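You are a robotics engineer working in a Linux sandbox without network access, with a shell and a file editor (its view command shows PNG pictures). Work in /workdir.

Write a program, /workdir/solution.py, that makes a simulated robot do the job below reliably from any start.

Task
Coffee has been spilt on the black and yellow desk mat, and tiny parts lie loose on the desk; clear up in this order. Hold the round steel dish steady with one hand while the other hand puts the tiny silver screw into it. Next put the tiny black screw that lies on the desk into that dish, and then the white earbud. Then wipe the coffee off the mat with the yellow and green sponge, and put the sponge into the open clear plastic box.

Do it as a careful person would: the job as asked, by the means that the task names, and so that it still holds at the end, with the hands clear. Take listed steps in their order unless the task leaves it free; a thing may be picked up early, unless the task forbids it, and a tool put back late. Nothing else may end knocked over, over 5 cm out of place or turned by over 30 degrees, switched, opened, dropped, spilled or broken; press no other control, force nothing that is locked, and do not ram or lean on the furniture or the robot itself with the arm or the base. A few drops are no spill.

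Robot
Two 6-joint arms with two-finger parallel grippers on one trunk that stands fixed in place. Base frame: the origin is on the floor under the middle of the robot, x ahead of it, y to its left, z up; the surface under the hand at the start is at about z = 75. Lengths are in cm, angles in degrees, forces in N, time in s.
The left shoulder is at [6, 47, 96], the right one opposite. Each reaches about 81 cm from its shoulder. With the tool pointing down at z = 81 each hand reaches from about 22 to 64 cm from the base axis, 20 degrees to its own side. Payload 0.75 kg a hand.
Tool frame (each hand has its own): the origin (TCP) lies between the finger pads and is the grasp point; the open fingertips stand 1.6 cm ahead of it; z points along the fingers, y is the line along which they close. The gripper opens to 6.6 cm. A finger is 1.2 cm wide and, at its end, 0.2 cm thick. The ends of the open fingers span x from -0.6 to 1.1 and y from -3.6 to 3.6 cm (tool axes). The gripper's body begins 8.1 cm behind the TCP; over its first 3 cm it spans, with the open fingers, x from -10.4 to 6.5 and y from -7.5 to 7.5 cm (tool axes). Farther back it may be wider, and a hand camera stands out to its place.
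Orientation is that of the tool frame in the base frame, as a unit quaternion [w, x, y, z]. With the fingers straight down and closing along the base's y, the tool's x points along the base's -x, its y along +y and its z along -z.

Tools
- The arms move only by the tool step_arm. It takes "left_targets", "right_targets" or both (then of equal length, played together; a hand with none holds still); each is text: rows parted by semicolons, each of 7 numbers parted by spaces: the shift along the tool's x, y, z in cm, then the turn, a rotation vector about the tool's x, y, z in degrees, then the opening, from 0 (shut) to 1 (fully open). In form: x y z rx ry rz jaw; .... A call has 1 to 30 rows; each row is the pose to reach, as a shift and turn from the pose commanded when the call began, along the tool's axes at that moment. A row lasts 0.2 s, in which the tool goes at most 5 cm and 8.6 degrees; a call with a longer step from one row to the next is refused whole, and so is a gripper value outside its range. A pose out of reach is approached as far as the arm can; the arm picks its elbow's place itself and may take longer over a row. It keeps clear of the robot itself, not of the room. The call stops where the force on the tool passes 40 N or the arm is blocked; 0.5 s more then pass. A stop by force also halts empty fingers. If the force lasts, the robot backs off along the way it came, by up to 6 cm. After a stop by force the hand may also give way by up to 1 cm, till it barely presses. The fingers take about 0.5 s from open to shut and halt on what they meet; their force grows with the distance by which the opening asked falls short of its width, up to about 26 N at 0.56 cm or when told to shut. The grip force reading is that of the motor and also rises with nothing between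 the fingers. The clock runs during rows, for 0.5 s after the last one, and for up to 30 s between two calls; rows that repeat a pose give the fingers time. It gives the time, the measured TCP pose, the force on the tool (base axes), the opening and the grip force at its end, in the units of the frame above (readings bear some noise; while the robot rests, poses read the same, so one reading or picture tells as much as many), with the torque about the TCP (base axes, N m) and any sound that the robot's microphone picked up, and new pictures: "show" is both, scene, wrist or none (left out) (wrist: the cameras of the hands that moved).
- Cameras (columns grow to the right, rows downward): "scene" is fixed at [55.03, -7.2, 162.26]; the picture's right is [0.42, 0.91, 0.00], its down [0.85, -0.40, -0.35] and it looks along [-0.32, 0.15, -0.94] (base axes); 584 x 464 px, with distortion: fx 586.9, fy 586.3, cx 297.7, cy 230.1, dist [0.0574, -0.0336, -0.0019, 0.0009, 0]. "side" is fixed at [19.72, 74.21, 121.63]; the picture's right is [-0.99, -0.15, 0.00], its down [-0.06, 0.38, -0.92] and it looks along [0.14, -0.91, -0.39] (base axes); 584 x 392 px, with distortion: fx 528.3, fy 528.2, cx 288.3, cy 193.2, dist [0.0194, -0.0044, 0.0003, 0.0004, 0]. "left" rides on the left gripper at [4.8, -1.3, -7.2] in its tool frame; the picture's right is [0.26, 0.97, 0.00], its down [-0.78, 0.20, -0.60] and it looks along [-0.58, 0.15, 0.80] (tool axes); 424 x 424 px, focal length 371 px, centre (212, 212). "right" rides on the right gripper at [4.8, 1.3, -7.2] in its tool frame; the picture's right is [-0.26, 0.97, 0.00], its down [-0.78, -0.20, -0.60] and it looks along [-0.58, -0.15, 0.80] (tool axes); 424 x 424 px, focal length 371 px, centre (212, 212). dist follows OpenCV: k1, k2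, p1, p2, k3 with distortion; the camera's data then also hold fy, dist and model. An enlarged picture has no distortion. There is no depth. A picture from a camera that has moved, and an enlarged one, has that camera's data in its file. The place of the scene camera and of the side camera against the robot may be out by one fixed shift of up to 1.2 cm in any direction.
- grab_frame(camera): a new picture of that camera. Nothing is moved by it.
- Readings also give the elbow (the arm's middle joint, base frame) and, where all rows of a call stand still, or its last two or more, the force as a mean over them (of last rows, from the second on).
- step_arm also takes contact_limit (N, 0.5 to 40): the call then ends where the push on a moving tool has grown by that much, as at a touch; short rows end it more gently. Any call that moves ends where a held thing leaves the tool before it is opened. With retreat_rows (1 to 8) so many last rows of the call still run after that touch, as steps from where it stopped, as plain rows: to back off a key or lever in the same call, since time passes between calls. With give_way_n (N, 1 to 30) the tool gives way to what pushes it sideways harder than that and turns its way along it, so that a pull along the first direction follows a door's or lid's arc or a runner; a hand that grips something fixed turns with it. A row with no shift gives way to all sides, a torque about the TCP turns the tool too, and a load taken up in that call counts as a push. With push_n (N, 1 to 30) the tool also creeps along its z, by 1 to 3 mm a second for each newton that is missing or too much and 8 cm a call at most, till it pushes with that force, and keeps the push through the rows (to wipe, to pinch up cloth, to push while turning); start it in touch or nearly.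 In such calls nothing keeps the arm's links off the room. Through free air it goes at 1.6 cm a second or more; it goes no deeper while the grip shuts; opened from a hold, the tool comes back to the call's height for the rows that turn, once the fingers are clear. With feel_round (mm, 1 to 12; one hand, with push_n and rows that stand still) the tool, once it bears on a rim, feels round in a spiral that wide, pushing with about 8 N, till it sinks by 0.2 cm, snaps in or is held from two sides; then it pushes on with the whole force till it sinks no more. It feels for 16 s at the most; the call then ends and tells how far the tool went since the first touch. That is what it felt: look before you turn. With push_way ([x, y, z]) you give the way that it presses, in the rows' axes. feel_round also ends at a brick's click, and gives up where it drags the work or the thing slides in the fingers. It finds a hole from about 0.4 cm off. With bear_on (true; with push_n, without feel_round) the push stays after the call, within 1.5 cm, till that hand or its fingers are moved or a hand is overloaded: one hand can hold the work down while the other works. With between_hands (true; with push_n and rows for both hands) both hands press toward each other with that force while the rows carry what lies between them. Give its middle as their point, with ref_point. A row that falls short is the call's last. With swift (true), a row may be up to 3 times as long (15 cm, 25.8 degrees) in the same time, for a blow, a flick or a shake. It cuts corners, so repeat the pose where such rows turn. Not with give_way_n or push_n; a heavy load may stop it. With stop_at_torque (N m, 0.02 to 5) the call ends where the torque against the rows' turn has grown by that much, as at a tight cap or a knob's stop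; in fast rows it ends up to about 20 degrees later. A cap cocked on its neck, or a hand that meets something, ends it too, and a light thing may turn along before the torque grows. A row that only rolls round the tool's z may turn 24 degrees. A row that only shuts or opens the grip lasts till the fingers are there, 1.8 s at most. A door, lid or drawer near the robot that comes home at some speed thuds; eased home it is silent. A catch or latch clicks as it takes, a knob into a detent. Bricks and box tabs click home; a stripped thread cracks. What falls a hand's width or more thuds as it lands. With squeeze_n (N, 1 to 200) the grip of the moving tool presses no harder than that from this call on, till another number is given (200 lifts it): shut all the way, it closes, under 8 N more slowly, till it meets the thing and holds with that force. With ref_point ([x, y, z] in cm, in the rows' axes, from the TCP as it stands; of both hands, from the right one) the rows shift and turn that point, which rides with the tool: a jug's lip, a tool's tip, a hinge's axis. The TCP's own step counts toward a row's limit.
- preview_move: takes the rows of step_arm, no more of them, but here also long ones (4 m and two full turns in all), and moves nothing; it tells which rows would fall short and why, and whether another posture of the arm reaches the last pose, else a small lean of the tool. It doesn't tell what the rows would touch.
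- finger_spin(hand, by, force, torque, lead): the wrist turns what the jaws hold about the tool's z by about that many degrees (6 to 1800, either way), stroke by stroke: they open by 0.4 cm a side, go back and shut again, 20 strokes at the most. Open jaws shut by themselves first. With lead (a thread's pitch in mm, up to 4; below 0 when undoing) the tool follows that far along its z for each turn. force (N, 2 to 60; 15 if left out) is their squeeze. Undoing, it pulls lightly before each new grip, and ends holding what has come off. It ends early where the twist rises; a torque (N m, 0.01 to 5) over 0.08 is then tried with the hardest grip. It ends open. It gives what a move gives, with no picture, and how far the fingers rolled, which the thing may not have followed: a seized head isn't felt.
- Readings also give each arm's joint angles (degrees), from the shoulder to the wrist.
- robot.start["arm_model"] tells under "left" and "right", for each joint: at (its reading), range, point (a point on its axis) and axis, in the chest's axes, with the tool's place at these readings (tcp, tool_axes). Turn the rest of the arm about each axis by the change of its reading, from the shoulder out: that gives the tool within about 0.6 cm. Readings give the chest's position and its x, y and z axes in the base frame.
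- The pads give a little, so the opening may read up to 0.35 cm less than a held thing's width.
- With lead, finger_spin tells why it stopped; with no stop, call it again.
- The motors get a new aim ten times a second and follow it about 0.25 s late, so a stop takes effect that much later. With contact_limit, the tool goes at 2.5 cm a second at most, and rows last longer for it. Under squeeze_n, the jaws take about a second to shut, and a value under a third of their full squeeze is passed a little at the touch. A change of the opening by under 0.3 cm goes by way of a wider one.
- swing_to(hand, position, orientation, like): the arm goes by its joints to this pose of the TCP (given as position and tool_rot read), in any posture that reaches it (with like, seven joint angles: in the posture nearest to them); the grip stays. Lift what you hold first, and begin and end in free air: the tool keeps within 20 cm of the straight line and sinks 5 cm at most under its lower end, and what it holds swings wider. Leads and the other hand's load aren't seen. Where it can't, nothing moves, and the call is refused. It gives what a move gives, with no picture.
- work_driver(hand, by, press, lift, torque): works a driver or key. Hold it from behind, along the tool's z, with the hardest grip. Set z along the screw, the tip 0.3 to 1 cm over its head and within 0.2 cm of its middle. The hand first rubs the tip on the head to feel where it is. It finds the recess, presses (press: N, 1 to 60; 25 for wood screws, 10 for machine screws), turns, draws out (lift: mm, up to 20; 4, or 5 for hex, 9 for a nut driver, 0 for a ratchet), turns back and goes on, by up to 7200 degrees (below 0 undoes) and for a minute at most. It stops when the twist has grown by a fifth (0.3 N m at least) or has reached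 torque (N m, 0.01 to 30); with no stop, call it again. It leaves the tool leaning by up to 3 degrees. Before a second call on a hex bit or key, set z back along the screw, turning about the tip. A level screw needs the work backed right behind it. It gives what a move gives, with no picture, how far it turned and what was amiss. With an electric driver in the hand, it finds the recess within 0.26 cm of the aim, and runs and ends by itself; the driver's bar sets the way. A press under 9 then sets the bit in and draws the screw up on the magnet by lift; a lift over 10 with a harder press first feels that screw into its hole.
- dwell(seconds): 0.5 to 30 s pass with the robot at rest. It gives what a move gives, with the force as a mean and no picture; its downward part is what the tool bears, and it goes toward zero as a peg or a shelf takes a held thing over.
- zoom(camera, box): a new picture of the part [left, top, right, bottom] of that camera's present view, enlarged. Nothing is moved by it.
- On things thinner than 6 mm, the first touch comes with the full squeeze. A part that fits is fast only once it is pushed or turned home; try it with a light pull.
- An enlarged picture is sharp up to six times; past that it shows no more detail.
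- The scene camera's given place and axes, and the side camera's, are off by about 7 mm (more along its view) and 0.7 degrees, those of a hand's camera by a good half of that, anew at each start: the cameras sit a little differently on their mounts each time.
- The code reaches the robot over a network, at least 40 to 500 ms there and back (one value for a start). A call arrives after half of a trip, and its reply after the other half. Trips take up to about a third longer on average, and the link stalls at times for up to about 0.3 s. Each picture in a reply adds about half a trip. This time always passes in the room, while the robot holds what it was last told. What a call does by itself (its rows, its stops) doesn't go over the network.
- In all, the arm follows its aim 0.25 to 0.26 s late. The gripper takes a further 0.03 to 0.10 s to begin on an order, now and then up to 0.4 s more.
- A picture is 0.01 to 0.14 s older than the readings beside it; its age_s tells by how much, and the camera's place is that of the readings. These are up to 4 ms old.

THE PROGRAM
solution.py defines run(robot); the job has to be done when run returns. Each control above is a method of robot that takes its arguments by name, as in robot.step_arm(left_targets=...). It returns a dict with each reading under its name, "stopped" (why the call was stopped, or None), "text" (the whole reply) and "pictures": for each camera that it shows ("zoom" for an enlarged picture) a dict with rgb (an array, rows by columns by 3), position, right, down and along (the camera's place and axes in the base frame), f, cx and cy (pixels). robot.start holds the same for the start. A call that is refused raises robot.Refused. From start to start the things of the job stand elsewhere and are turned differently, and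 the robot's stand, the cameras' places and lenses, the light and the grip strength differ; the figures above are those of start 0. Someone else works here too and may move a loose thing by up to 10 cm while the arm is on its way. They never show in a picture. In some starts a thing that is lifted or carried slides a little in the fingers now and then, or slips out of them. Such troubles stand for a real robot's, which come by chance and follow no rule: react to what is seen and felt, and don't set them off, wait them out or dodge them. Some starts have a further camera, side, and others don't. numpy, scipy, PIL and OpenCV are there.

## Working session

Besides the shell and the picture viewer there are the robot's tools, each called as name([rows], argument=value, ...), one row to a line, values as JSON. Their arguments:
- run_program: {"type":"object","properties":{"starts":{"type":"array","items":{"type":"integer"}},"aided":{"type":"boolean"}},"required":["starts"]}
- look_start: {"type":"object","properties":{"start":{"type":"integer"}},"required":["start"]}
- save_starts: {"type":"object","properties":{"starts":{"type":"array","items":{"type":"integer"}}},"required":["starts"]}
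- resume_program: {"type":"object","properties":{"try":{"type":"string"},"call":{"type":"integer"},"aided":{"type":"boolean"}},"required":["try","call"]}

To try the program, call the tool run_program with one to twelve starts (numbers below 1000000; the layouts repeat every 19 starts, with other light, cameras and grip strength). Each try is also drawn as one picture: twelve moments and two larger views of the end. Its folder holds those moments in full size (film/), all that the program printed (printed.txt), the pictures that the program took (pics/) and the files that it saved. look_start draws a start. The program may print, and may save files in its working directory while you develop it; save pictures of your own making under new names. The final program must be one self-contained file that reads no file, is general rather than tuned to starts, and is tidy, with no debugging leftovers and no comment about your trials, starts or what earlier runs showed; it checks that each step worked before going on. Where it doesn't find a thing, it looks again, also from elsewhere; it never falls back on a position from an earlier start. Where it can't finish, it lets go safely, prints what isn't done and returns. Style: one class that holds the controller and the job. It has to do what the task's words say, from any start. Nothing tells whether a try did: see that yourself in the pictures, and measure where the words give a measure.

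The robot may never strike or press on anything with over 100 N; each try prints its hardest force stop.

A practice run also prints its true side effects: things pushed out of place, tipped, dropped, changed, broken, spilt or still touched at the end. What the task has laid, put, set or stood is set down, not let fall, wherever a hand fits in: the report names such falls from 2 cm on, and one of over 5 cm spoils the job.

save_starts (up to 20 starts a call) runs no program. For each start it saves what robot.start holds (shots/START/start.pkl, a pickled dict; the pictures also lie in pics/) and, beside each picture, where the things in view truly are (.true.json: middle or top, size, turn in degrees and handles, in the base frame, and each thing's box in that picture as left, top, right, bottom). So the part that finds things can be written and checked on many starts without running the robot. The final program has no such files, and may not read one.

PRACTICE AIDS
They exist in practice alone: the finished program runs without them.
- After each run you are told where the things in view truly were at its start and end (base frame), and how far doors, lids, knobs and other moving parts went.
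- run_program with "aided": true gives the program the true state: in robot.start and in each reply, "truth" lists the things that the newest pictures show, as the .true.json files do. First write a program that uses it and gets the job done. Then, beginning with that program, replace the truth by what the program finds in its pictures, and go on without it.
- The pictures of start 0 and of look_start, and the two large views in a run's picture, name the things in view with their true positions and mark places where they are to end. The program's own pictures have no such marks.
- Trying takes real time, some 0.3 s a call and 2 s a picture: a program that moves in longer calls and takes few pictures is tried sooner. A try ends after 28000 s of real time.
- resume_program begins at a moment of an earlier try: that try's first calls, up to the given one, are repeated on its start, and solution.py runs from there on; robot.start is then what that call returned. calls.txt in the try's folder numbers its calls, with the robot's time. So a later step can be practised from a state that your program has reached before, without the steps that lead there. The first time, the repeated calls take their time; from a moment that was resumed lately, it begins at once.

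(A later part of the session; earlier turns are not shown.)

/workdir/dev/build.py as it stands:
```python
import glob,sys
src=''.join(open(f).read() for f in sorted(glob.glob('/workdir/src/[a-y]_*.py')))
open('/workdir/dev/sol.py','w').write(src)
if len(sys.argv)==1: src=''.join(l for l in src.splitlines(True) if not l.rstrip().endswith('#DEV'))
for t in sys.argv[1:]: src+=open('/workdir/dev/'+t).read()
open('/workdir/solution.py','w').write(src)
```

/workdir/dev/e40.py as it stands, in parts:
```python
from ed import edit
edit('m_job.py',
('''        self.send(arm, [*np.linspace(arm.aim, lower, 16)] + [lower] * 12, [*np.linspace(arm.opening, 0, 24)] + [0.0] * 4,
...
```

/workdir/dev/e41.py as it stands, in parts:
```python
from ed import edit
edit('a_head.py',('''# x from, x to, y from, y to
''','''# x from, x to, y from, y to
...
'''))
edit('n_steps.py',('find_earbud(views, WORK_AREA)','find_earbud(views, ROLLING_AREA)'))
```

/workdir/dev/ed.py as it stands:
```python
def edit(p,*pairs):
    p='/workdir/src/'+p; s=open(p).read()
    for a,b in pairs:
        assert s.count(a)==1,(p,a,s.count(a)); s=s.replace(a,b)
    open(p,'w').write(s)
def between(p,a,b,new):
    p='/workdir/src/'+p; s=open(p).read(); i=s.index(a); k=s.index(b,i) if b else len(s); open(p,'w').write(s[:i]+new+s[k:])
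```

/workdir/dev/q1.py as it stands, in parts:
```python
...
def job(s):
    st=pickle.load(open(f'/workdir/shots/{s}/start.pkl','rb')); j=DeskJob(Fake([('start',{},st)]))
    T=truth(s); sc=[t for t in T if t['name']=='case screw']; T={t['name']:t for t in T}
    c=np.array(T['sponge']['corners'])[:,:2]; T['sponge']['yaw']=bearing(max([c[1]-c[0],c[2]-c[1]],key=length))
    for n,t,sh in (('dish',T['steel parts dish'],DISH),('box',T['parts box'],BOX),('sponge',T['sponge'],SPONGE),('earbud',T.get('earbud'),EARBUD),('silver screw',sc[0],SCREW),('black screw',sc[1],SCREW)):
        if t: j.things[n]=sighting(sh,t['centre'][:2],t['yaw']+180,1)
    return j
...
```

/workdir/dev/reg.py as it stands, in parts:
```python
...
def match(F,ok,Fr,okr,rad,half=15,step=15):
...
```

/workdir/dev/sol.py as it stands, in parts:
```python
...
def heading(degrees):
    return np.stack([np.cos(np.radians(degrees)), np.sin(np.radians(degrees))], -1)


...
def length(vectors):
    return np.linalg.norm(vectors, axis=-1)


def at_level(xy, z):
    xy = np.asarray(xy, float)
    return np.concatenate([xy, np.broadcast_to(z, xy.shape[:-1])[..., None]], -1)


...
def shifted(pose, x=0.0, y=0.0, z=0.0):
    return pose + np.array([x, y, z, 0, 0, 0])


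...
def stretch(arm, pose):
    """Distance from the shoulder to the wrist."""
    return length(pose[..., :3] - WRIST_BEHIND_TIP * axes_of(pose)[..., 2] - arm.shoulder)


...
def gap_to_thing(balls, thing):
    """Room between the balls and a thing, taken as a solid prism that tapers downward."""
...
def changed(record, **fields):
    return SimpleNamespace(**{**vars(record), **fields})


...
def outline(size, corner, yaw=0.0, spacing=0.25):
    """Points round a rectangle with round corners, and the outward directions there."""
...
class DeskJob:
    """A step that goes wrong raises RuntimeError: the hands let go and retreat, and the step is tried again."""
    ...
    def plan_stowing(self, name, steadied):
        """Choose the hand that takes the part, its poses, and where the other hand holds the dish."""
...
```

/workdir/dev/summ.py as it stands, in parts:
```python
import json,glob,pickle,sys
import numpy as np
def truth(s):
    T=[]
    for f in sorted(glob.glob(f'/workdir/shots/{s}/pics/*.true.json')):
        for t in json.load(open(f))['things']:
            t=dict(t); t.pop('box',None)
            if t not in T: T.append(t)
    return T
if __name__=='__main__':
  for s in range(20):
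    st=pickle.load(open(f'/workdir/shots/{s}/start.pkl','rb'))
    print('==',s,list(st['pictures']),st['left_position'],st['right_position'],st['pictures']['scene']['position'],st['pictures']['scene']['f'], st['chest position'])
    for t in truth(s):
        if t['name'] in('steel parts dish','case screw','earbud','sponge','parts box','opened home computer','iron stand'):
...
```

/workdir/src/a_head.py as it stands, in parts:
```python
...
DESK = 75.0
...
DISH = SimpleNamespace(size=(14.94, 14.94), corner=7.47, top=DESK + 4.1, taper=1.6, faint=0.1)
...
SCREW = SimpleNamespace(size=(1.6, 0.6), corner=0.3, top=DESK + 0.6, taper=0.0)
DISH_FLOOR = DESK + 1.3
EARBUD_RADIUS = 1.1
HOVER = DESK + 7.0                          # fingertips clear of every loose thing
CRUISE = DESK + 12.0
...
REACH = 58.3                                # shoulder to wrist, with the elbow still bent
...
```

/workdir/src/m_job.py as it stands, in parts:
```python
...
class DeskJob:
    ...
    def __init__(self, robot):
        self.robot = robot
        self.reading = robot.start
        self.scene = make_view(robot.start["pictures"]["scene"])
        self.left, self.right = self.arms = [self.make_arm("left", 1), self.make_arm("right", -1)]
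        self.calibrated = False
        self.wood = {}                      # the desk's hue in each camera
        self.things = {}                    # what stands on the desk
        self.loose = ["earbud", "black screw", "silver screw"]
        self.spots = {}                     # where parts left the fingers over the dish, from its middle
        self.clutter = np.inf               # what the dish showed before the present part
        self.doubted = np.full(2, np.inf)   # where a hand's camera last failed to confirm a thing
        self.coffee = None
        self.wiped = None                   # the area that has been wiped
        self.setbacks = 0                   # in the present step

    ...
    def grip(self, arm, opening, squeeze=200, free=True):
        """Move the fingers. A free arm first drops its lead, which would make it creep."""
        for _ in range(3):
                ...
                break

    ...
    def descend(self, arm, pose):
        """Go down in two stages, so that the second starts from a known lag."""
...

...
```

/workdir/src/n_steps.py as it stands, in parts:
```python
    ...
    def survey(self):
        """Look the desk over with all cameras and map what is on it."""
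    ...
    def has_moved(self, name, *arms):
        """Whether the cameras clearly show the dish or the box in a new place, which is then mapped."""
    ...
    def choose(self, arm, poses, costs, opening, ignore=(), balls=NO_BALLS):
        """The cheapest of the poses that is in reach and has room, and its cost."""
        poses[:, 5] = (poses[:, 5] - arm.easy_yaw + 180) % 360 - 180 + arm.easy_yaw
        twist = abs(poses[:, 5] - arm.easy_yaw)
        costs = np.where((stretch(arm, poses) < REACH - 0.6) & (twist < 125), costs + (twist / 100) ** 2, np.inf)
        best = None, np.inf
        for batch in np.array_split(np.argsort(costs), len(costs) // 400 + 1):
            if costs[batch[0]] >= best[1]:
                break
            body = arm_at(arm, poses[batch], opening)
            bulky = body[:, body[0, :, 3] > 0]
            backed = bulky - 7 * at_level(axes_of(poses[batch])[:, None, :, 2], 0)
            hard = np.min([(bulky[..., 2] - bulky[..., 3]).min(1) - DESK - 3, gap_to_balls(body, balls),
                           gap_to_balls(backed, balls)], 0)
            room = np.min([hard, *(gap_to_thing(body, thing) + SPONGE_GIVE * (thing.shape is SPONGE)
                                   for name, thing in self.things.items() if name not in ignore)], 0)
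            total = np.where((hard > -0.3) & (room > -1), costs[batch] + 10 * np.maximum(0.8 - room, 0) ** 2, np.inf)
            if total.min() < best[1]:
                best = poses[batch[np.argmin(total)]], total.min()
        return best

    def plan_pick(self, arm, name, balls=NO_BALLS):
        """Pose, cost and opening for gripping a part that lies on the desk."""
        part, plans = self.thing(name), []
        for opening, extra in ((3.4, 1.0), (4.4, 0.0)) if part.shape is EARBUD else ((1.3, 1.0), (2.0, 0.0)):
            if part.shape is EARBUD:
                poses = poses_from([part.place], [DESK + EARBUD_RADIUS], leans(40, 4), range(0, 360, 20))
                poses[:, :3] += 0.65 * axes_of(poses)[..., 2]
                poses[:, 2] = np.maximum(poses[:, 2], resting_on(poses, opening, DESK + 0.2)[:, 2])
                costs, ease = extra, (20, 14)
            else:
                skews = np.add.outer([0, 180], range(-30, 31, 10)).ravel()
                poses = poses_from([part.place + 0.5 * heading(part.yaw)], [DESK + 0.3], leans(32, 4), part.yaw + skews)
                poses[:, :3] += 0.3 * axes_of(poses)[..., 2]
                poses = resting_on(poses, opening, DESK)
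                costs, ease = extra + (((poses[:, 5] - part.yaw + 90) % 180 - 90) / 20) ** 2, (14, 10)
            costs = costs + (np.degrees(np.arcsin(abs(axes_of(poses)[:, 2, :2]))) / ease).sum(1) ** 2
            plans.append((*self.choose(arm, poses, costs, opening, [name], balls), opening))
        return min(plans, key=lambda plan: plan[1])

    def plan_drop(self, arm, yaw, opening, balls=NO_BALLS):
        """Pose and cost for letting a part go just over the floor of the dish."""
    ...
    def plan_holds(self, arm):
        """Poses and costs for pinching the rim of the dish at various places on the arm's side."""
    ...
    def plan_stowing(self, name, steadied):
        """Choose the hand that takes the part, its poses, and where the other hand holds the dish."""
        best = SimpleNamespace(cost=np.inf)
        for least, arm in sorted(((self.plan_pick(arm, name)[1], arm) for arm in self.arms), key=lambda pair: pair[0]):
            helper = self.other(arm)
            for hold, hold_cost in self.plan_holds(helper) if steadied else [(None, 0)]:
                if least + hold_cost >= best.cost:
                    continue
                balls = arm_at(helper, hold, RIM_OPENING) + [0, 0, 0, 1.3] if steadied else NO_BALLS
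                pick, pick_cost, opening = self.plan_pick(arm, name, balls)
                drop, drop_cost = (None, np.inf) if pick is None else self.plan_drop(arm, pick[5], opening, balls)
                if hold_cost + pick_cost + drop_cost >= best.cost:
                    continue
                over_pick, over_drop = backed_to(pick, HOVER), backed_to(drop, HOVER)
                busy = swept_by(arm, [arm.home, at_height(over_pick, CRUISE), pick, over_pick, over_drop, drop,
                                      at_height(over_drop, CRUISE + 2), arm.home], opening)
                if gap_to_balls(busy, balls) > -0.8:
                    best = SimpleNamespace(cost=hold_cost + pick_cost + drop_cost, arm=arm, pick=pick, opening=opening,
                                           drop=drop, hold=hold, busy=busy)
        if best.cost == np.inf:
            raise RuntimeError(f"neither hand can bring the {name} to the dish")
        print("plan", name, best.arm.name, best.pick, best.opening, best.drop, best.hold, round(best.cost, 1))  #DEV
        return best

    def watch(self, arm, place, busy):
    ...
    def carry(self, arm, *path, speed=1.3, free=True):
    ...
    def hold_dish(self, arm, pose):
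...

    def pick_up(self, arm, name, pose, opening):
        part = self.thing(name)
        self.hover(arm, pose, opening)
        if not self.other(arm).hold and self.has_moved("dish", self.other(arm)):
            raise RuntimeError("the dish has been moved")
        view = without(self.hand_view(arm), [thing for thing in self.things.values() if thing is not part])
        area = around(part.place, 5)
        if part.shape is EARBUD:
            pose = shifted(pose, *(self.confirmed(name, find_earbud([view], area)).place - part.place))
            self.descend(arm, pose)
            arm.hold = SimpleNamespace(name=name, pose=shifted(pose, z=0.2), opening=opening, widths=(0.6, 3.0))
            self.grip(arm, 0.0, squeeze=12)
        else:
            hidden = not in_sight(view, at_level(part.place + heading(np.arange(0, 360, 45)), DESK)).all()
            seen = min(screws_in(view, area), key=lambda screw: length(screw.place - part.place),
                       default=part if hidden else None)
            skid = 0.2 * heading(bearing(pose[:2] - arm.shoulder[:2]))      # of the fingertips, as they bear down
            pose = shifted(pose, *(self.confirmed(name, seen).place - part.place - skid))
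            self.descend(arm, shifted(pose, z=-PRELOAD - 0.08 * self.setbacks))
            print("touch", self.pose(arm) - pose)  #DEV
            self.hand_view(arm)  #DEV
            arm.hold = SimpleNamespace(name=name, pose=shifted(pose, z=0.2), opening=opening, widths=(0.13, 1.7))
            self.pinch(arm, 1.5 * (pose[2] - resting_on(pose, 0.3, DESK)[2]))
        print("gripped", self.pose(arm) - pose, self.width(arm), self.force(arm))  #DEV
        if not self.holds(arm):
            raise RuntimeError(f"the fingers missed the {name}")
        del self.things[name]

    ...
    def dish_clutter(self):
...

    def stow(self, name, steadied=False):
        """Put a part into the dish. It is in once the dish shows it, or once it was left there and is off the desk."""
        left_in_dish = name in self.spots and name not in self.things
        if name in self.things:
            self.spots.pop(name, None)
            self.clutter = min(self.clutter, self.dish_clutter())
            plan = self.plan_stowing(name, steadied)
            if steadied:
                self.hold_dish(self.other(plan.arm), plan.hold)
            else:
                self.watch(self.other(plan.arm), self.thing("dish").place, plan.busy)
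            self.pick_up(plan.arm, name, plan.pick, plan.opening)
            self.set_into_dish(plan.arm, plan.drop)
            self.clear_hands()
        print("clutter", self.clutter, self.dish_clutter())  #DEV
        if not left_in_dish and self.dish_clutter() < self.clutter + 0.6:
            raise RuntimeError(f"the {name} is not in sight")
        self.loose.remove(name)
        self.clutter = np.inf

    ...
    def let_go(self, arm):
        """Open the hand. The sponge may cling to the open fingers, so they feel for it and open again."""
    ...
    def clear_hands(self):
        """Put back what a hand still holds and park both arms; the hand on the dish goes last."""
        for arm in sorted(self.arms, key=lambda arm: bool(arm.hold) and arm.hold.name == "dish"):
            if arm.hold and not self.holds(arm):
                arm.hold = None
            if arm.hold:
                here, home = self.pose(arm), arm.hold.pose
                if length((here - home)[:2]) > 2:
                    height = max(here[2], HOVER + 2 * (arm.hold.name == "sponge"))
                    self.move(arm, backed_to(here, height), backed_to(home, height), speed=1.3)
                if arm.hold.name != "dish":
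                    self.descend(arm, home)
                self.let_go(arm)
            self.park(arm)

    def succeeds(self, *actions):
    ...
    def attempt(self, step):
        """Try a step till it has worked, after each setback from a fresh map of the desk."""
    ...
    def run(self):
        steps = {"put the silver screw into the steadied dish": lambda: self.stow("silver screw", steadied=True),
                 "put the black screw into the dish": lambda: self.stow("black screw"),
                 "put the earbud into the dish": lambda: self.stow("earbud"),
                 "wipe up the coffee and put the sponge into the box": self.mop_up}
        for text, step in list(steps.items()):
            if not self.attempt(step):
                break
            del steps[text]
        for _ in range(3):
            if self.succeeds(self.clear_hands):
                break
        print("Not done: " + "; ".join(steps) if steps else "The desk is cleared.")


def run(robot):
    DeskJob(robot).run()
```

```bash
cd /workdir/dev; nproc; cat q1.py; echo ------; cat q2.py; echo -----; cat q4.py
```

```text
2
from replay import *
from sol import *
from summ import truth
import time
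def job(s):
    st=pickle.load(open(f'/workdir/shots/{s}/start.pkl','rb')); j=DeskJob(Fake([('start',{},st)]))
    T=truth(s); sc=[t for t in T if t['name']=='case screw']; T={t['name']:t for t in T}
    c=np.array(T['sponge']['corners'])[:,:2]; T['sponge']['yaw']=bearing(max([c[1]-c[0],c[2]-c[1]],key=length))
    for n,t,sh in (('dish',T['steel parts dish'],DISH),('box',T['parts box'],BOX),('sponge',T['sponge'],SPONGE),('earbud',T.get('earbud'),EARBUD),('silver screw',sc[0],SCREW),('black screw',sc[1],SCREW)):
        if t: j.things[n]=sighting(sh,t['centre'][:2],t['yaw']+180,1)
    return j
if __name__=='__main__':
  import sol; sol.print=lambda *a:0
  np.set_printoptions(precision=0,suppress=True)
  for s in eval(sys.argv[1]):
    j=job(s); t0=time.time(); o=''
    for n in ('silver screw','black screw','earbud'):
        try:
            P=j.plan_stowing(n,n[0]=='s'); arm,pick,op,drop=P.arm,P.pick,P.opening,P.drop; p=j.things.pop(n); j.spots[n]=drop[:2]-j.things['dish'].place
            room=min(gap_to_thing(hand_at(pick,op),t) for t in j.things.values())
            o+=' | %s pr%s sk%.0f y%.0f o%.1f r%.1f dl%.0f c%.0f'%(arm.name[0],np.degrees(np.arcsin(axes_of(pick)[2,:2])),(pick[5]-p.yaw+90)%180-90,pick[5],op,room,length(drop[3:5]),P.cost)
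        except Setback as e: o+=' | '+str(e)
    print(s,o,'%.0fs'%(time.time()-t0))
------
from q1 import *
j=job(3); arm=j.left
pick,c,op=j.plan_pick(arm,'silver screw'); drop,c=j.plan_drop(arm,pick[5],op,True); print(pick,drop)
for way in (-130,-110,-90,-70,-50):
    p=np.r_[j.things['dish'].place+7.25*heading(way),79,20*heading(way),way+90]; p[:3]+=axes_of(p)[:,2]
    b=arm_at(j.right,p,2.6)
    print(way,stretch(j.right,p),[float(gap_to_balls(b,arm_at(arm,q,op)).round(1)) for q in (pick,drop,backed_to(drop,82))],[float(gap_to_thing(b,t).round(1)) for t in j.things.values()])
-----
from q1 import *
import sol; sol.print=lambda *a:0
np.set_printoptions(precision=0,suppress=True)
class Stop(Exception): pass
for s in range(19):
    j=job(s)
    for n in list(j.loose): j.things.pop(n,None)
    c=np.array([t for t in truth(s) if t['name']=='opened home computer'][0]['centre'][:2] if any(t['name']=='opened home computer' for t in truth(s)) else [45.3,51])-[45.3,51]+[38.2,26.3]
    g=grid_over(around(c,2.5),.3).reshape(-1,2); j.coffee=g[length(g-c)<2.4]
    P={}
    j.move=lambda a,*p,**k:P.__setitem__(a.name,within_reach(a,p[-1])); j.pose=lambda a:P[a.name]
    def stop(*a): raise Stop
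    j.take_sponge=stop
    try: j.mop_up()
    except Stop: pass
    P['left']=within_reach(j.left,at_height(j.over_box(j.left)*[1,1,1,0,0,1],85.2))
    def motors(a):
        A=axes_of(P[a.name]); return inverse(a,P[a.name][:3]-A@TIP,A,inverse(a,P[a.name][:3]-A@TIP,A,a.at))
    j.motors=motors; j.robot.grab_frame=lambda camera:j.reading
    V=[j.past_arms(changed(j.scene,camera='scene',clear=j.scene.clear.copy())),j.hand_view(j.right)]
    b=j.things['box']; rim=at_level(outline(BOX.size,BOX.corner,b.yaw)[0]+b.place,BOX.top)
    S=[in_sight(v,at_level(j.coffee,MAT)) for v in V]; R=[in_sight(v,rim) for v in V]
    print(s,P['right'],'coffee %.2f %.2f any %.2f px %.2f'%(S[0].mean(),S[1].mean(),np.any(S,0).mean(),pixel_size(V[1],at_level(c,MAT))),'box %.2f %.2f any %.2f'%(R[0].mean(),R[1].mean(),np.any(R,0).mean()),within_reach(j.left,j.over_box(j.left))[3:])
```

View /workdir/runs/041_start660954/film.png

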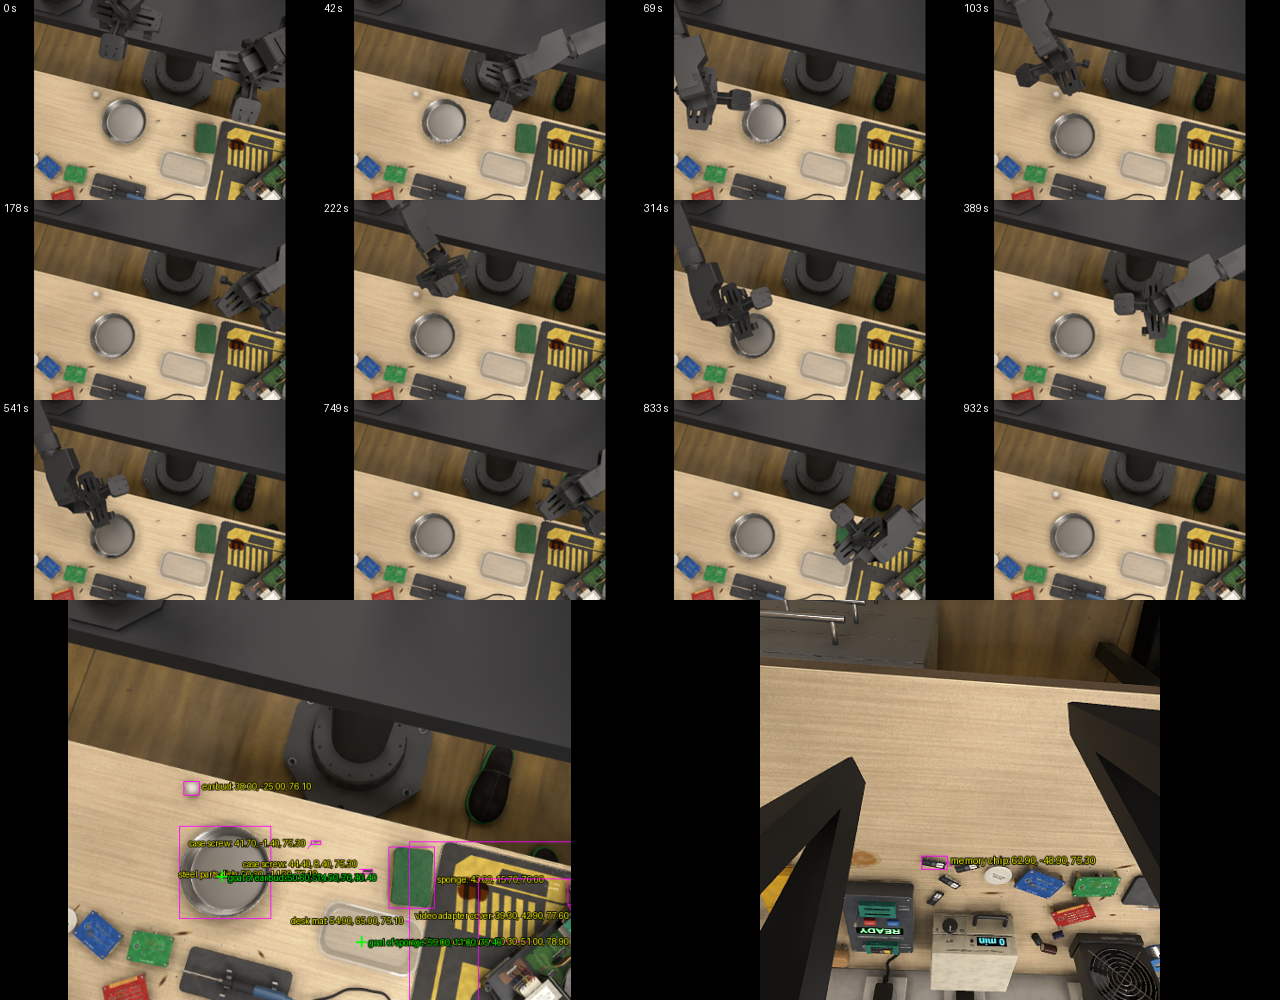

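```bash
cd /workdir/dev; sed -i 's/except Setback/except RuntimeError/' q1.py; cat mv.py; cat > q5.py <<'EOF'
from q1 import *
import sol, copy; sol.print=lambda *a:0
from multiprocessing import Pool
np.set_printoptions(precision=1,suppress=True)
def free(j,name,p):
    t=changed(j.things[name],place=p); pts=outline(t.shape.size,t.shape.corner,t.yaw)[0]+p
    edge=29+5*(j.things['box'].place[0]>52)
    if pts[:,0].min()<edge-0.5 or pts[:,0].max()>edge+28.5: return False
    return all(gap_to_thing(at_level(at_level(np.vstack([pts,(pts+p)/2,p]),o.shape.top),0),o)>0.5 and gap_to_thing(np.r_[o.place,t.shape.top,0][None],t)>0.5 for n,o in j.things.items() if n!=name)
def cases(name,per,seed=0):
    r=np.random.default_rng(seed); out=[]
    for s in range(19):
        j=job(s); n=0
        for _ in range(300):
            p=j.things[name].place+r.uniform(5,10)*heading(r.uniform(0,360))
            if free(j,name,p): out.append((s,name,p)); n+=1
            if n==per: break
    return out
def go(c):
    s,name,p=c; j=job(s); j.things[name].place=p; o='%d %s %s'%c; t0=time.time()
    for n in ('silver screw','black screw','earbud'):
        try:
            P=j.plan_stowing(n,n[0]=='s'); j.spots[n]=P.drop[:2]-j.things['dish'].place
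            o+=' | %s pl%.0f dl%.0f c%.0f'%(P.arm.name[0],length(P.pick[3:5]),length(P.drop[3:5]),P.cost)
        except RuntimeError as e: o+=' | FAIL'
        j.things.pop(n,None)
    return o+' %.0fs'%(time.time()-t0)
if __name__=='__main__':
    with Pool(2) as p:
        for o in p.imap(go,cases(sys.argv[1],int(sys.argv[2]))): print(o,flush=True)
EOF
OMP_NUM_THREADS=1 OPENBLAS_NUM_THREADS=1 timeout 570 python3 q5.py dish 6 > ../cache/q5_dish.txt; wc -l ../cache/q5_dish.txt; grep -E "FAIL|c[2-9][0-9]|c1[5-9]" ../cache/q5_dish.txt
```

```text
from replay import *
for f in sorted(glob.glob(f'/workdir/runs/{sys.argv[1]}/log.pkl')):
    L=pickle.load(open(f,'rb')); last={}
    for i,e in enumerate(L):
        r=e[-1] if isinstance(e[-1],dict) else e[2]
        for t in r.get('truth') or []:
            if t['name'] in('steel parts dish','case screw','earbud','parts box','sponge'):
                P=last.setdefault(t['name'],[]); c=np.array(t['centre'])
                if not any(np.linalg.norm(c-p)<.4 for p in P):
                    if len(P)>=1+(t['name']=='case screw'): print(f[14:26],i,t['name'],P[-1],c)
                    P.append(c)
114 ../cache/q5_dish.txt
1 dish [ 48.4 -18.3] | FAIL | r pl30 dl0 c8 | r pl0 dl0 c0 2s
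1 dish [ 52.4 -13.2] | FAIL | r pl30 dl0 c8 | r pl0 dl0 c0 2s
1 dish [ 49.1 -16.9] | FAIL | r pl30 dl0 c8 | r pl0 dl0 c0 2s
5 dish [ 40.9 -17.1] | l pl0 dl40 c12 | l pl8 dl40 c15 | r pl4 dl0 c1 2s
5 dish [ 49.7 -14.8] | FAIL | FAIL | r pl0 dl0 c0 2s
7 dish [ 45.  -16.7] | FAIL | r pl6 dl0 c1 | r pl0 dl0 c0 2s
7 dish [ 44.4 -16.7] | FAIL | r pl6 dl0 c1 | r pl0 dl0 c0 2s
14 dish [ 46.6 -15.3] | FAIL | r pl18 dl0 c5 | r pl4 dl0 c1 2s
17 dish [ 48.6 -14.2] | FAIL | r pl13 dl0 c1 | r pl0 dl0 c0 2s
17 dish [ 53.8 -12.1] | FAIL | r pl13 dl7 c1 | r pl0 dl0 c0 2s
17 dish [ 47.1 -16.7] | FAIL | r pl13 dl0 c1 | r pl0 dl0 c0 2s
17 dish [ 53.6 -12.3] | FAIL | r pl13 dl7 c1 | r pl0 dl0 c0 2s
17 dish [ 50.5 -17.4] | FAIL | r pl13 dl0 c1 | r pl0 dl0 c0 2s
17 dish [ 47.6 -15.3] | FAIL | r pl13 dl0 c1 | r pl0 dl0 c0 2s
```

```bash
cd /workdir/dev; grep -h "Setback" ../runs/0[0-3][0-6]*/out.txt ../runs/0[0-2]*/out.txt 2>/dev/null | sed 's/^\[[0-9]*\] //' | cut -c1-80 | sort | uniq -c | sort -rn | head -20; export OMP_NUM_THREADS=1 OPENBLAS_NUM_THREADS=1; timeout 280 python3 q5.py 'silver screw' 6 > ../cache/q5_s.txt; timeout 280 python3 q5.py 'black screw' 6 > ../cache/q5_b.txt; wc -l ../cache/q5_[sb].txt; grep -hE "FAIL|c[2-9][0-9]" ../cache/q5_[sb].txt
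```

```text
     12 Setback: the black screw is not in sight
     11 Setback: the silver screw is not in sight
      6 Setback: the earbud is not seen where it was
      6 Setback: the dish has been moved
      3 Setback: the fingers missed the black screw
      3 Setback: the black screw is not seen where it was
      2 Setback: the fingers missed the silver screw
      1 Setback: the sponge is not seen where it was
      1 Setback: the fingers missed the rim of the dish
      1 <run_path>.Setback: the right hand did not get to its place
      1 <run_path>.Setback: stopped in row 1 (right hand): the force on the tool passed 
      1     raise Setback(stop)
      1     raise Setback(f"the {arm.name} hand did not get to its place")
  114 ../cache/q5_b.txt
  114 ../cache/q5_s.txt
  228 total
3 black screw [45.1  8.5] | l pl0 dl29 c2 | l pl23 dl0 c29 | r pl0 dl0 c0 3s
8 black screw [47.6  1.9] | l pl6 dl29 c2 | FAIL | r pl0 dl0 c0 4s
```

```bash
cd /workdir/dev; export OMP_NUM_THREADS=1 OPENBLAS_NUM_THREADS=1; timeout 280 python3 q5.py earbud 6 > ../cache/q5_e.txt; grep -hE "FAIL|c[2-9][0-9]" ../cache/q5_e.txt; python3 q1.py 'range(19)'
```

```text
0  | l pr[-5. -7.] sk0 y-10 o2.0 r0.6 dl29 c3 | r pr[ 1. 16.] sk20 y-5 o2.0 r0.5 dl0 c6 | r pr[-6.  0.] sk68 y40 o4.4 r0.8 dl0 c1 4s
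1  | l pr[-9.  0.] sk0 y-65 o2.0 r1.7 dl40 c3 | l pr[0. 0.] sk0 y-78 o2.0 r2.1 dl38 c4 | r pr[0. 0.] sk85 y40 o4.4 r4.0 dl0 c0 2s
2  | l pr[0. 0.] sk0 y-114 o2.0 r1.4 dl29 c2 | l pr[9. 1.] sk10 y68 o2.0 r0.1 dl7 c3 | r pr[0. 0.] sk24 y60 o4.4 r1.6 dl0 c0 3s
3  | l pr[0. 0.] sk-10 y-40 o2.0 r0.7 dl29 c2 | l pr[-9.  2.] sk0 y-38 o2.0 r0.7 dl0 c1 | r pr[0. 0.] sk-21 y40 o4.4 r2.3 dl0 c0 3s
4  | l pr[0. 0.] sk0 y-169 o2.0 r0.7 dl25 c4 | r pr[-11.   0.] sk0 y43 o2.0 r2.1 dl0 c1 | r pr[0. 0.] sk-19 y40 o4.4 r8.2 dl0 c0 4s
5  | l pr[0. 0.] sk0 y31 o2.0 r1.5 dl35 c3 | l pr[-8. -2.] sk-10 y14 o2.0 r0.7 dl29 c3 | r pr[0. 0.] sk18 y40 o4.4 r3.9 dl7 c1 2s
6  | l pr[0. 0.] sk0 y-133 o2.0 r2.0 dl29 c3 | r pr[-11.  -0.] sk0 y46 o2.0 r2.3 dl0 c1 | r pr[0. 0.] sk-45 y60 o4.4 r1.8 dl0 c0 3s
7  | l pr[0. 0.] sk0 y-45 o2.0 r0.6 dl30 c2 | r pr[-5. -3.] sk0 y81 o2.0 r3.4 dl0 c1 | r pr[0. 0.] sk11 y40 o4.4 r6.6 dl0 c0 2s
8  | l pr[-6.  1.] sk0 y-51 o2.0 r3.1 dl29 c2 | l pr[-14.  -3.] sk10 y-21 o1.3 r0.4 dl7 c5 | r pr[0. 0.] sk-77 y40 o4.4 r2.9 dl0 c0 4s
9  | l pr[0. 4.] sk10 y-96 o2.0 r0.6 dl31 c3 | l pr[0. 0.] sk-20 y-103 o2.0 r0.7 dl7 c2 | r pr[0. 0.] sk-45 y40 o4.4 r2.6 dl0 c0 2s
10  | l pr[7. 4.] sk-30 y-60 o1.3 r-0.4 dl31 c9 | l pr[-12.   1.] sk0 y-5 o2.0 r0.6 dl7 c2 | r pr[0. 0.] sk-41 y40 o4.4 r2.7 dl0 c0 4s
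11  | l pr[0. 0.] sk0 y-98 o2.0 r0.5 dl31 c2 | l pr[  0. -12.] sk10 y0 o1.3 r0.5 dl7 c5 | r pr[0. 0.] sk-66 y40 o4.4 r3.1 dl0 c0 2s
12  | l pr[-6. -0.] sk0 y-40 o2.0 r0.8 dl29 c2 | l pr[0. 0.] sk0 y-11 o2.0 r1.7 dl7 c1 | r pr[0. 0.] sk-20 y40 o4.4 r4.9 dl10 c1 2s
13  | l pr[0. 0.] sk0 y-121 o2.0 r1.0 dl29 c3 | l pr[0. 0.] sk0 y-4 o2.0 r2.1 dl7 c1 | r pr[0. 0.] sk-25 y40 o4.4 r9.9 dl0 c0 3s
14  | l pr[-4.  1.] sk0 y-18 o2.0 r1.9 dl31 c2 | l pr[0. 0.] sk0 y-9 o2.0 r1.9 dl20 c1 | r pr[0. 0.] sk-66 y40 o4.4 r3.6 dl0 c0 5s
15  | l pr[-8.  4.] sk-10 y-3 o1.3 r-0.2 dl31 c6 | l pr[ -1. -12.] sk10 y-6 o1.3 r-0.1 dl7 c4 | r pr[0. 0.] sk68 y40 o4.4 r12.4 dl10 c1 2s
16  | l pr[0. 0.] sk0 y-83 o2.0 r4.0 dl29 c2 | l pr[-3.  2.] sk0 y-33 o2.0 r0.8 dl7 c1 | r pr[0. 0.] sk37 y40 o4.4 r4.6 dl0 c0 3s
17  | l pr[-27.   0.] sk10 y-27 o2.0 r0.6 dl35 c7 | r pr[-12.  -3.] sk10 y86 o2.0 r0.6 dl0 c3 | r pr[0. 0.] sk-52 y40 o4.4 r12.9 dl0 c0 4s
18  | l pr[0. 0.] sk0 y-43 o2.0 r0.1 dl29 c2 | l pr[3. 5.] sk-10 y-162 o2.0 r0.8 dl7 c3 | r pr[0. 0.] sk81 y40 o4.4 r4.2 dl0 c0 3s
```

```bash
cd /workdir/dev; cp -r ../src ../cache/src_041; cat > e42.py <<'EOF'
from ed import edit, between
edit('a_head.py',('''DISH_FLOOR = DESK + 1.3
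''','''DISH_FLOOR = DESK + 1.3
DISH_LANE = (43.0, 47.0)                    # x at which the dish is clear of the desk's edge and of the gear behind
'''))
edit('m_job.py',('''        self.coffee = None
''','''        self.dish_home = None               # where the dish stood, if it had to be slid away
        self.coffee = None
'''))
edit('n_steps.py',
('''        if best.cost == np.inf:
            raise RuntimeError(f"neither hand can bring the {name} to the dish")
        print("plan", name, best.arm.name, best.pick, best.opening, best.drop, best.hold, round(best.cost, 1))  #DEV
        return best
''','''        return best

    def can_slide(self, goal):
        """Whether the dish would get to this place without coming close to anything."""
        path = np.linspace(self.thing("dish").place, goal, 8)[1:]
        return all(gap_to_thing(at_level(at_level(path, thing.shape.top), DISH.corner), thing) > 0.6
                   for thing in self.things.values() if thing.shape is not DISH)

    def plan_slide(self, name, steadied):
        """A place near by for the dish, at which the part can be put into it."""
        dish, best = self.thing("dish"), (None, np.inf)
        for distance, way in product((4, 7, 10), range(0, 360, 30)):
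            goal = dish.place + distance * heading(way)
            if min(dish.place[0], *DISH_LANE) <= goal[0] <= max(dish.place[0], *DISH_LANE) and self.can_slide(goal):
                self.things["dish"] = changed(dish, place=goal)
                cost = self.plan_stowing(name, steadied).cost + distance / 5
                self.things["dish"] = dish
                best = min(best, (goal, cost), key=lambda plan: plan[1])
        if best[0] is None:
            raise RuntimeError(f"neither hand can bring the {name} to the dish")
        return best[0]
'''),
('''    def pick_up(self, arm, name, pose, opening):
''','''    def slide_dish(self, goal):
        start = self.thing("dish").place
        holds = [(arm, pose, cost) for arm in self.arms for pose, cost in self.plan_holds(arm)
                 if stretch(arm, shifted(pose, *(goal - start))) < REACH]
        if not holds or not self.can_slide(goal):
            raise RuntimeError("the dish cannot be slid")
        arm, pose, _ = min(holds, key=lambda hold: hold[2])
        self.hold_dish(arm, pose)
        self.dish_home = start if self.dish_home is None else self.dish_home
        self.grip(arm, 0.0, squeeze=18)
        self.carry(arm, shifted(self.pose(arm), *(goal - start)), speed=0.5)
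        self.clear_hands()
        if not self.has_moved("dish") or length(self.thing("dish").place - goal) > 2:
            raise RuntimeError("the dish has not slid to its place")

    def return_dish(self):
        self.has_moved("dish")
        if length(self.thing("dish").place - self.dish_home) > 2:
            self.slide_dish(self.dish_home)

    def pick_up(self, arm, name, pose, opening):
'''),
('''            self.clutter = min(self.clutter, self.dish_clutter())
            plan = self.plan_stowing(name, steadied)
''','''            self.clutter = min(self.clutter, self.dish_clutter())
            plan = self.plan_stowing(name, steadied)
            if plan.cost == np.inf:
                self.slide_dish(self.plan_slide(name, steadied))
                raise RuntimeError("the dish had to be slid within reach")
            print("plan", name, plan.arm.name, plan.pick, plan.opening, plan.drop, plan.hold, round(plan.cost, 1))  #DEV
'''),
('''            if arm.hold:
                here, home = self.pose(arm), arm.hold.pose
''','''            if arm.hold and arm.hold.name != "dish":
                here, home = self.pose(arm), arm.hold.pose
'''),
('''                if arm.hold.name != "dish":
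                    self.descend(arm, home)
                self.let_go(arm)
''','''                self.descend(arm, home)
            if arm.hold:
                self.let_go(arm)
'''))
between('n_steps.py','''        for text, step in list(steps.items()):''','''

def run(robot)''','''        undone = list(steps)
        while undone and self.attempt(steps[undone[0]]):
            del undone[0]
        if self.dish_home is not None and not (self.succeeds(self.clear_hands) and self.attempt(self.return_dish)):
            undone.append("slide the dish back to its place")
        for _ in range(3):
            if self.succeeds(self.clear_hands):
                break
        print("Not done: " + "; ".join(undone) if undone else "The desk is cleared.")
''')
EOF
python3 e42.py; python3 build.py tail_log.py tail_job.py; cat > q6.py <<'EOF'
from q5 import *
import re
def go(c):
    s,name,p=c; j=job(s); j.things[name].place=p; o='%d %s %s'%c; t0=time.time(); home=j.things['dish'].place
    for n in ('silver screw','black screw','earbud'):
        P=j.plan_stowing(n,n[0]=='s')
        if P.cost==np.inf:
            try: g=j.plan_slide(n,n[0]=='s')
            except RuntimeError: o+=' | FAIL'; break
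            o+=' SLIDE %s h%d'%(g,sum(1 for a in j.arms for _ in j.plan_holds(a))); j.things['dish'].place=g; P=j.plan_stowing(n,n[0]=='s')
        j.spots[n]=P.drop[:2]-j.things['dish'].place
        o+=' | %s pl%.0f dl%.0f c%.0f'%(P.arm.name[0],length(P.pick[3:5]),length(P.drop[3:5]),P.cost)
        j.things.pop(n,None)
    return o+' back %s %.0fs'%(j.can_slide(home),time.time()-t0)
C=[]
for f in 'dish','b':
    for l in open(f'/workdir/cache/q5_{f}.txt'):
        if 'FAIL' in l:
            m=re.match(r'(\d+) (.*) \[(.*)\]',l); C.append((int(m[1]),m[2],np.array(m[3].split(),float)))
with Pool(2) as p:
    for o in p.imap(go,C): print(o,flush=True)
EOF
OMP_NUM_THREADS=1 OPENBLAS_NUM_THREADS=1 python3 q6.py
```

```text
1 dish [ 48.4 -18.3] SLIDE [ 44.9 -12.2] h4 | l pl9 dl40 c3 | l pl0 dl38 c4 | r pl0 dl0 c0 back True 17s
1 dish [ 52.4 -13.2] SLIDE [52.4 -6.2] h3 | l pl9 dl40 c3 | l pl0 dl41 c3 | r pl0 dl7 c1 back True 27s
1 dish [ 49.1 -16.9] SLIDE [ 45.6 -10.8] h4 | l pl9 dl40 c3 | l pl0 dl35 c3 | r pl0 dl0 c0 back True 24s
5 dish [ 49.7 -14.8] SLIDE [46.2 -8.7] h4 | l pl0 dl35 c3 | l pl8 dl29 c3 | r pl0 dl7 c1 back True 26s
7 dish [ 45.  -16.7] SLIDE [45.  -9.7] h5 | l pl0 dl35 c3 | r pl6 dl0 c1 | r pl0 dl0 c0 back True 17s
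7 dish [ 44.4 -16.7] SLIDE [44.4 -9.7] h5 | l pl0 dl31 c2 | r pl6 dl0 c1 | r pl0 dl0 c0 back True 15s
14 dish [ 46.6 -15.3] SLIDE [ 44.6 -11.8] h4 | l pl4 dl38 c3 | l pl0 dl41 c3 | r pl0 dl0 c0 back True 23s
17 dish [ 48.6 -14.2] SLIDE [ 46.6 -10.7] h4 | l pl26 dl40 c6 | r pl13 dl0 c2 | r pl0 dl0 c0 back True 27s
17 dish [ 53.8 -12.1] SLIDE [ 46.8 -12.1] h3 | l pl23 dl38 c7 | r pl13 dl0 c1 | r pl0 dl0 c0 back True 20s
17 dish [ 47.1 -16.7] SLIDE [47.1 -9.7] h4 | l pl23 dl38 c6 | r pl13 dl0 c2 | r pl0 dl0 c0 back True 21s
17 dish [ 53.6 -12.3] SLIDE [47.5 -8.8] h3 | l pl23 dl35 c6 | r pl11 dl0 c2 | r pl0 dl7 c1 back True 27s
17 dish [ 50.5 -17.4] SLIDE [ 47.  -11.3] h4 | l pl23 dl41 c7 | r pl13 dl0 c2 | r pl0 dl0 c0 back True 28s
17 dish [ 47.6 -15.3] SLIDE [ 47.6 -11.3] h4 | l pl23 dl41 c7 | r pl13 dl0 c2 | r pl0 dl0 c0 back True 19s
8 black screw [47.6  1.9] | l pl6 dl29 c2 SLIDE [ 44.5 -10.1] h7 | r pl25 dl0 c15 | r pl0 dl0 c0 back True 6s
```

```bash
cd /workdir/dev; cat > e43.py <<'EOF'
from ed import edit, between
between('n_steps.py','''    def can_slide(self, goal):''','''    def plan_slide''','''    def room_to_slide(self, goal):
        """How close the dish would come to any other thing on its way to this place."""
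        path = np.linspace(self.thing("dish").place, goal, 8)[1:]
        return min((gap_to_thing(at_level(at_level(path, thing.shape.top), DISH.corner), thing)
                    for thing in self.things.values() if thing.shape is not DISH), default=np.inf)

''')
edit('n_steps.py',
('''            if min(dish.place[0], *DISH_LANE) <= goal[0] <= max(dish.place[0], *DISH_LANE) and self.can_slide(goal):
''','''            if min(lane) - 0.1 < goal[0] < max(lane) + 0.1 and self.room_to_slide(goal) > 0.8:
'''),
('''        dish, best = self.thing("dish"), (None, np.inf)
''','''        dish, best = self.thing("dish"), (None, np.inf)
        lane = dish.place[0], *DISH_LANE
'''),
('not self.can_slide(goal)','self.room_to_slide(goal) < -0.5'))
EOF
python3 e43.py; cat > tail_far.py <<'EOF'
def main(robot):
    j=DeskJob(robot); j.survey(); d=j.things['dish'].place
    if length(d-j.left.shoulder[:2])<73:
        j.slide_dish(d+[2.5,-8]); j.dish_home=None; print('FAR',d,j.things['dish'].place)
    j.run()
EOF
python3 build.py tail_log.py tail_far.py; python3 -c "print([s%19 for s in (660954,1031,1033,1043)])"
```

```text
[1, 5, 7, 17]
```

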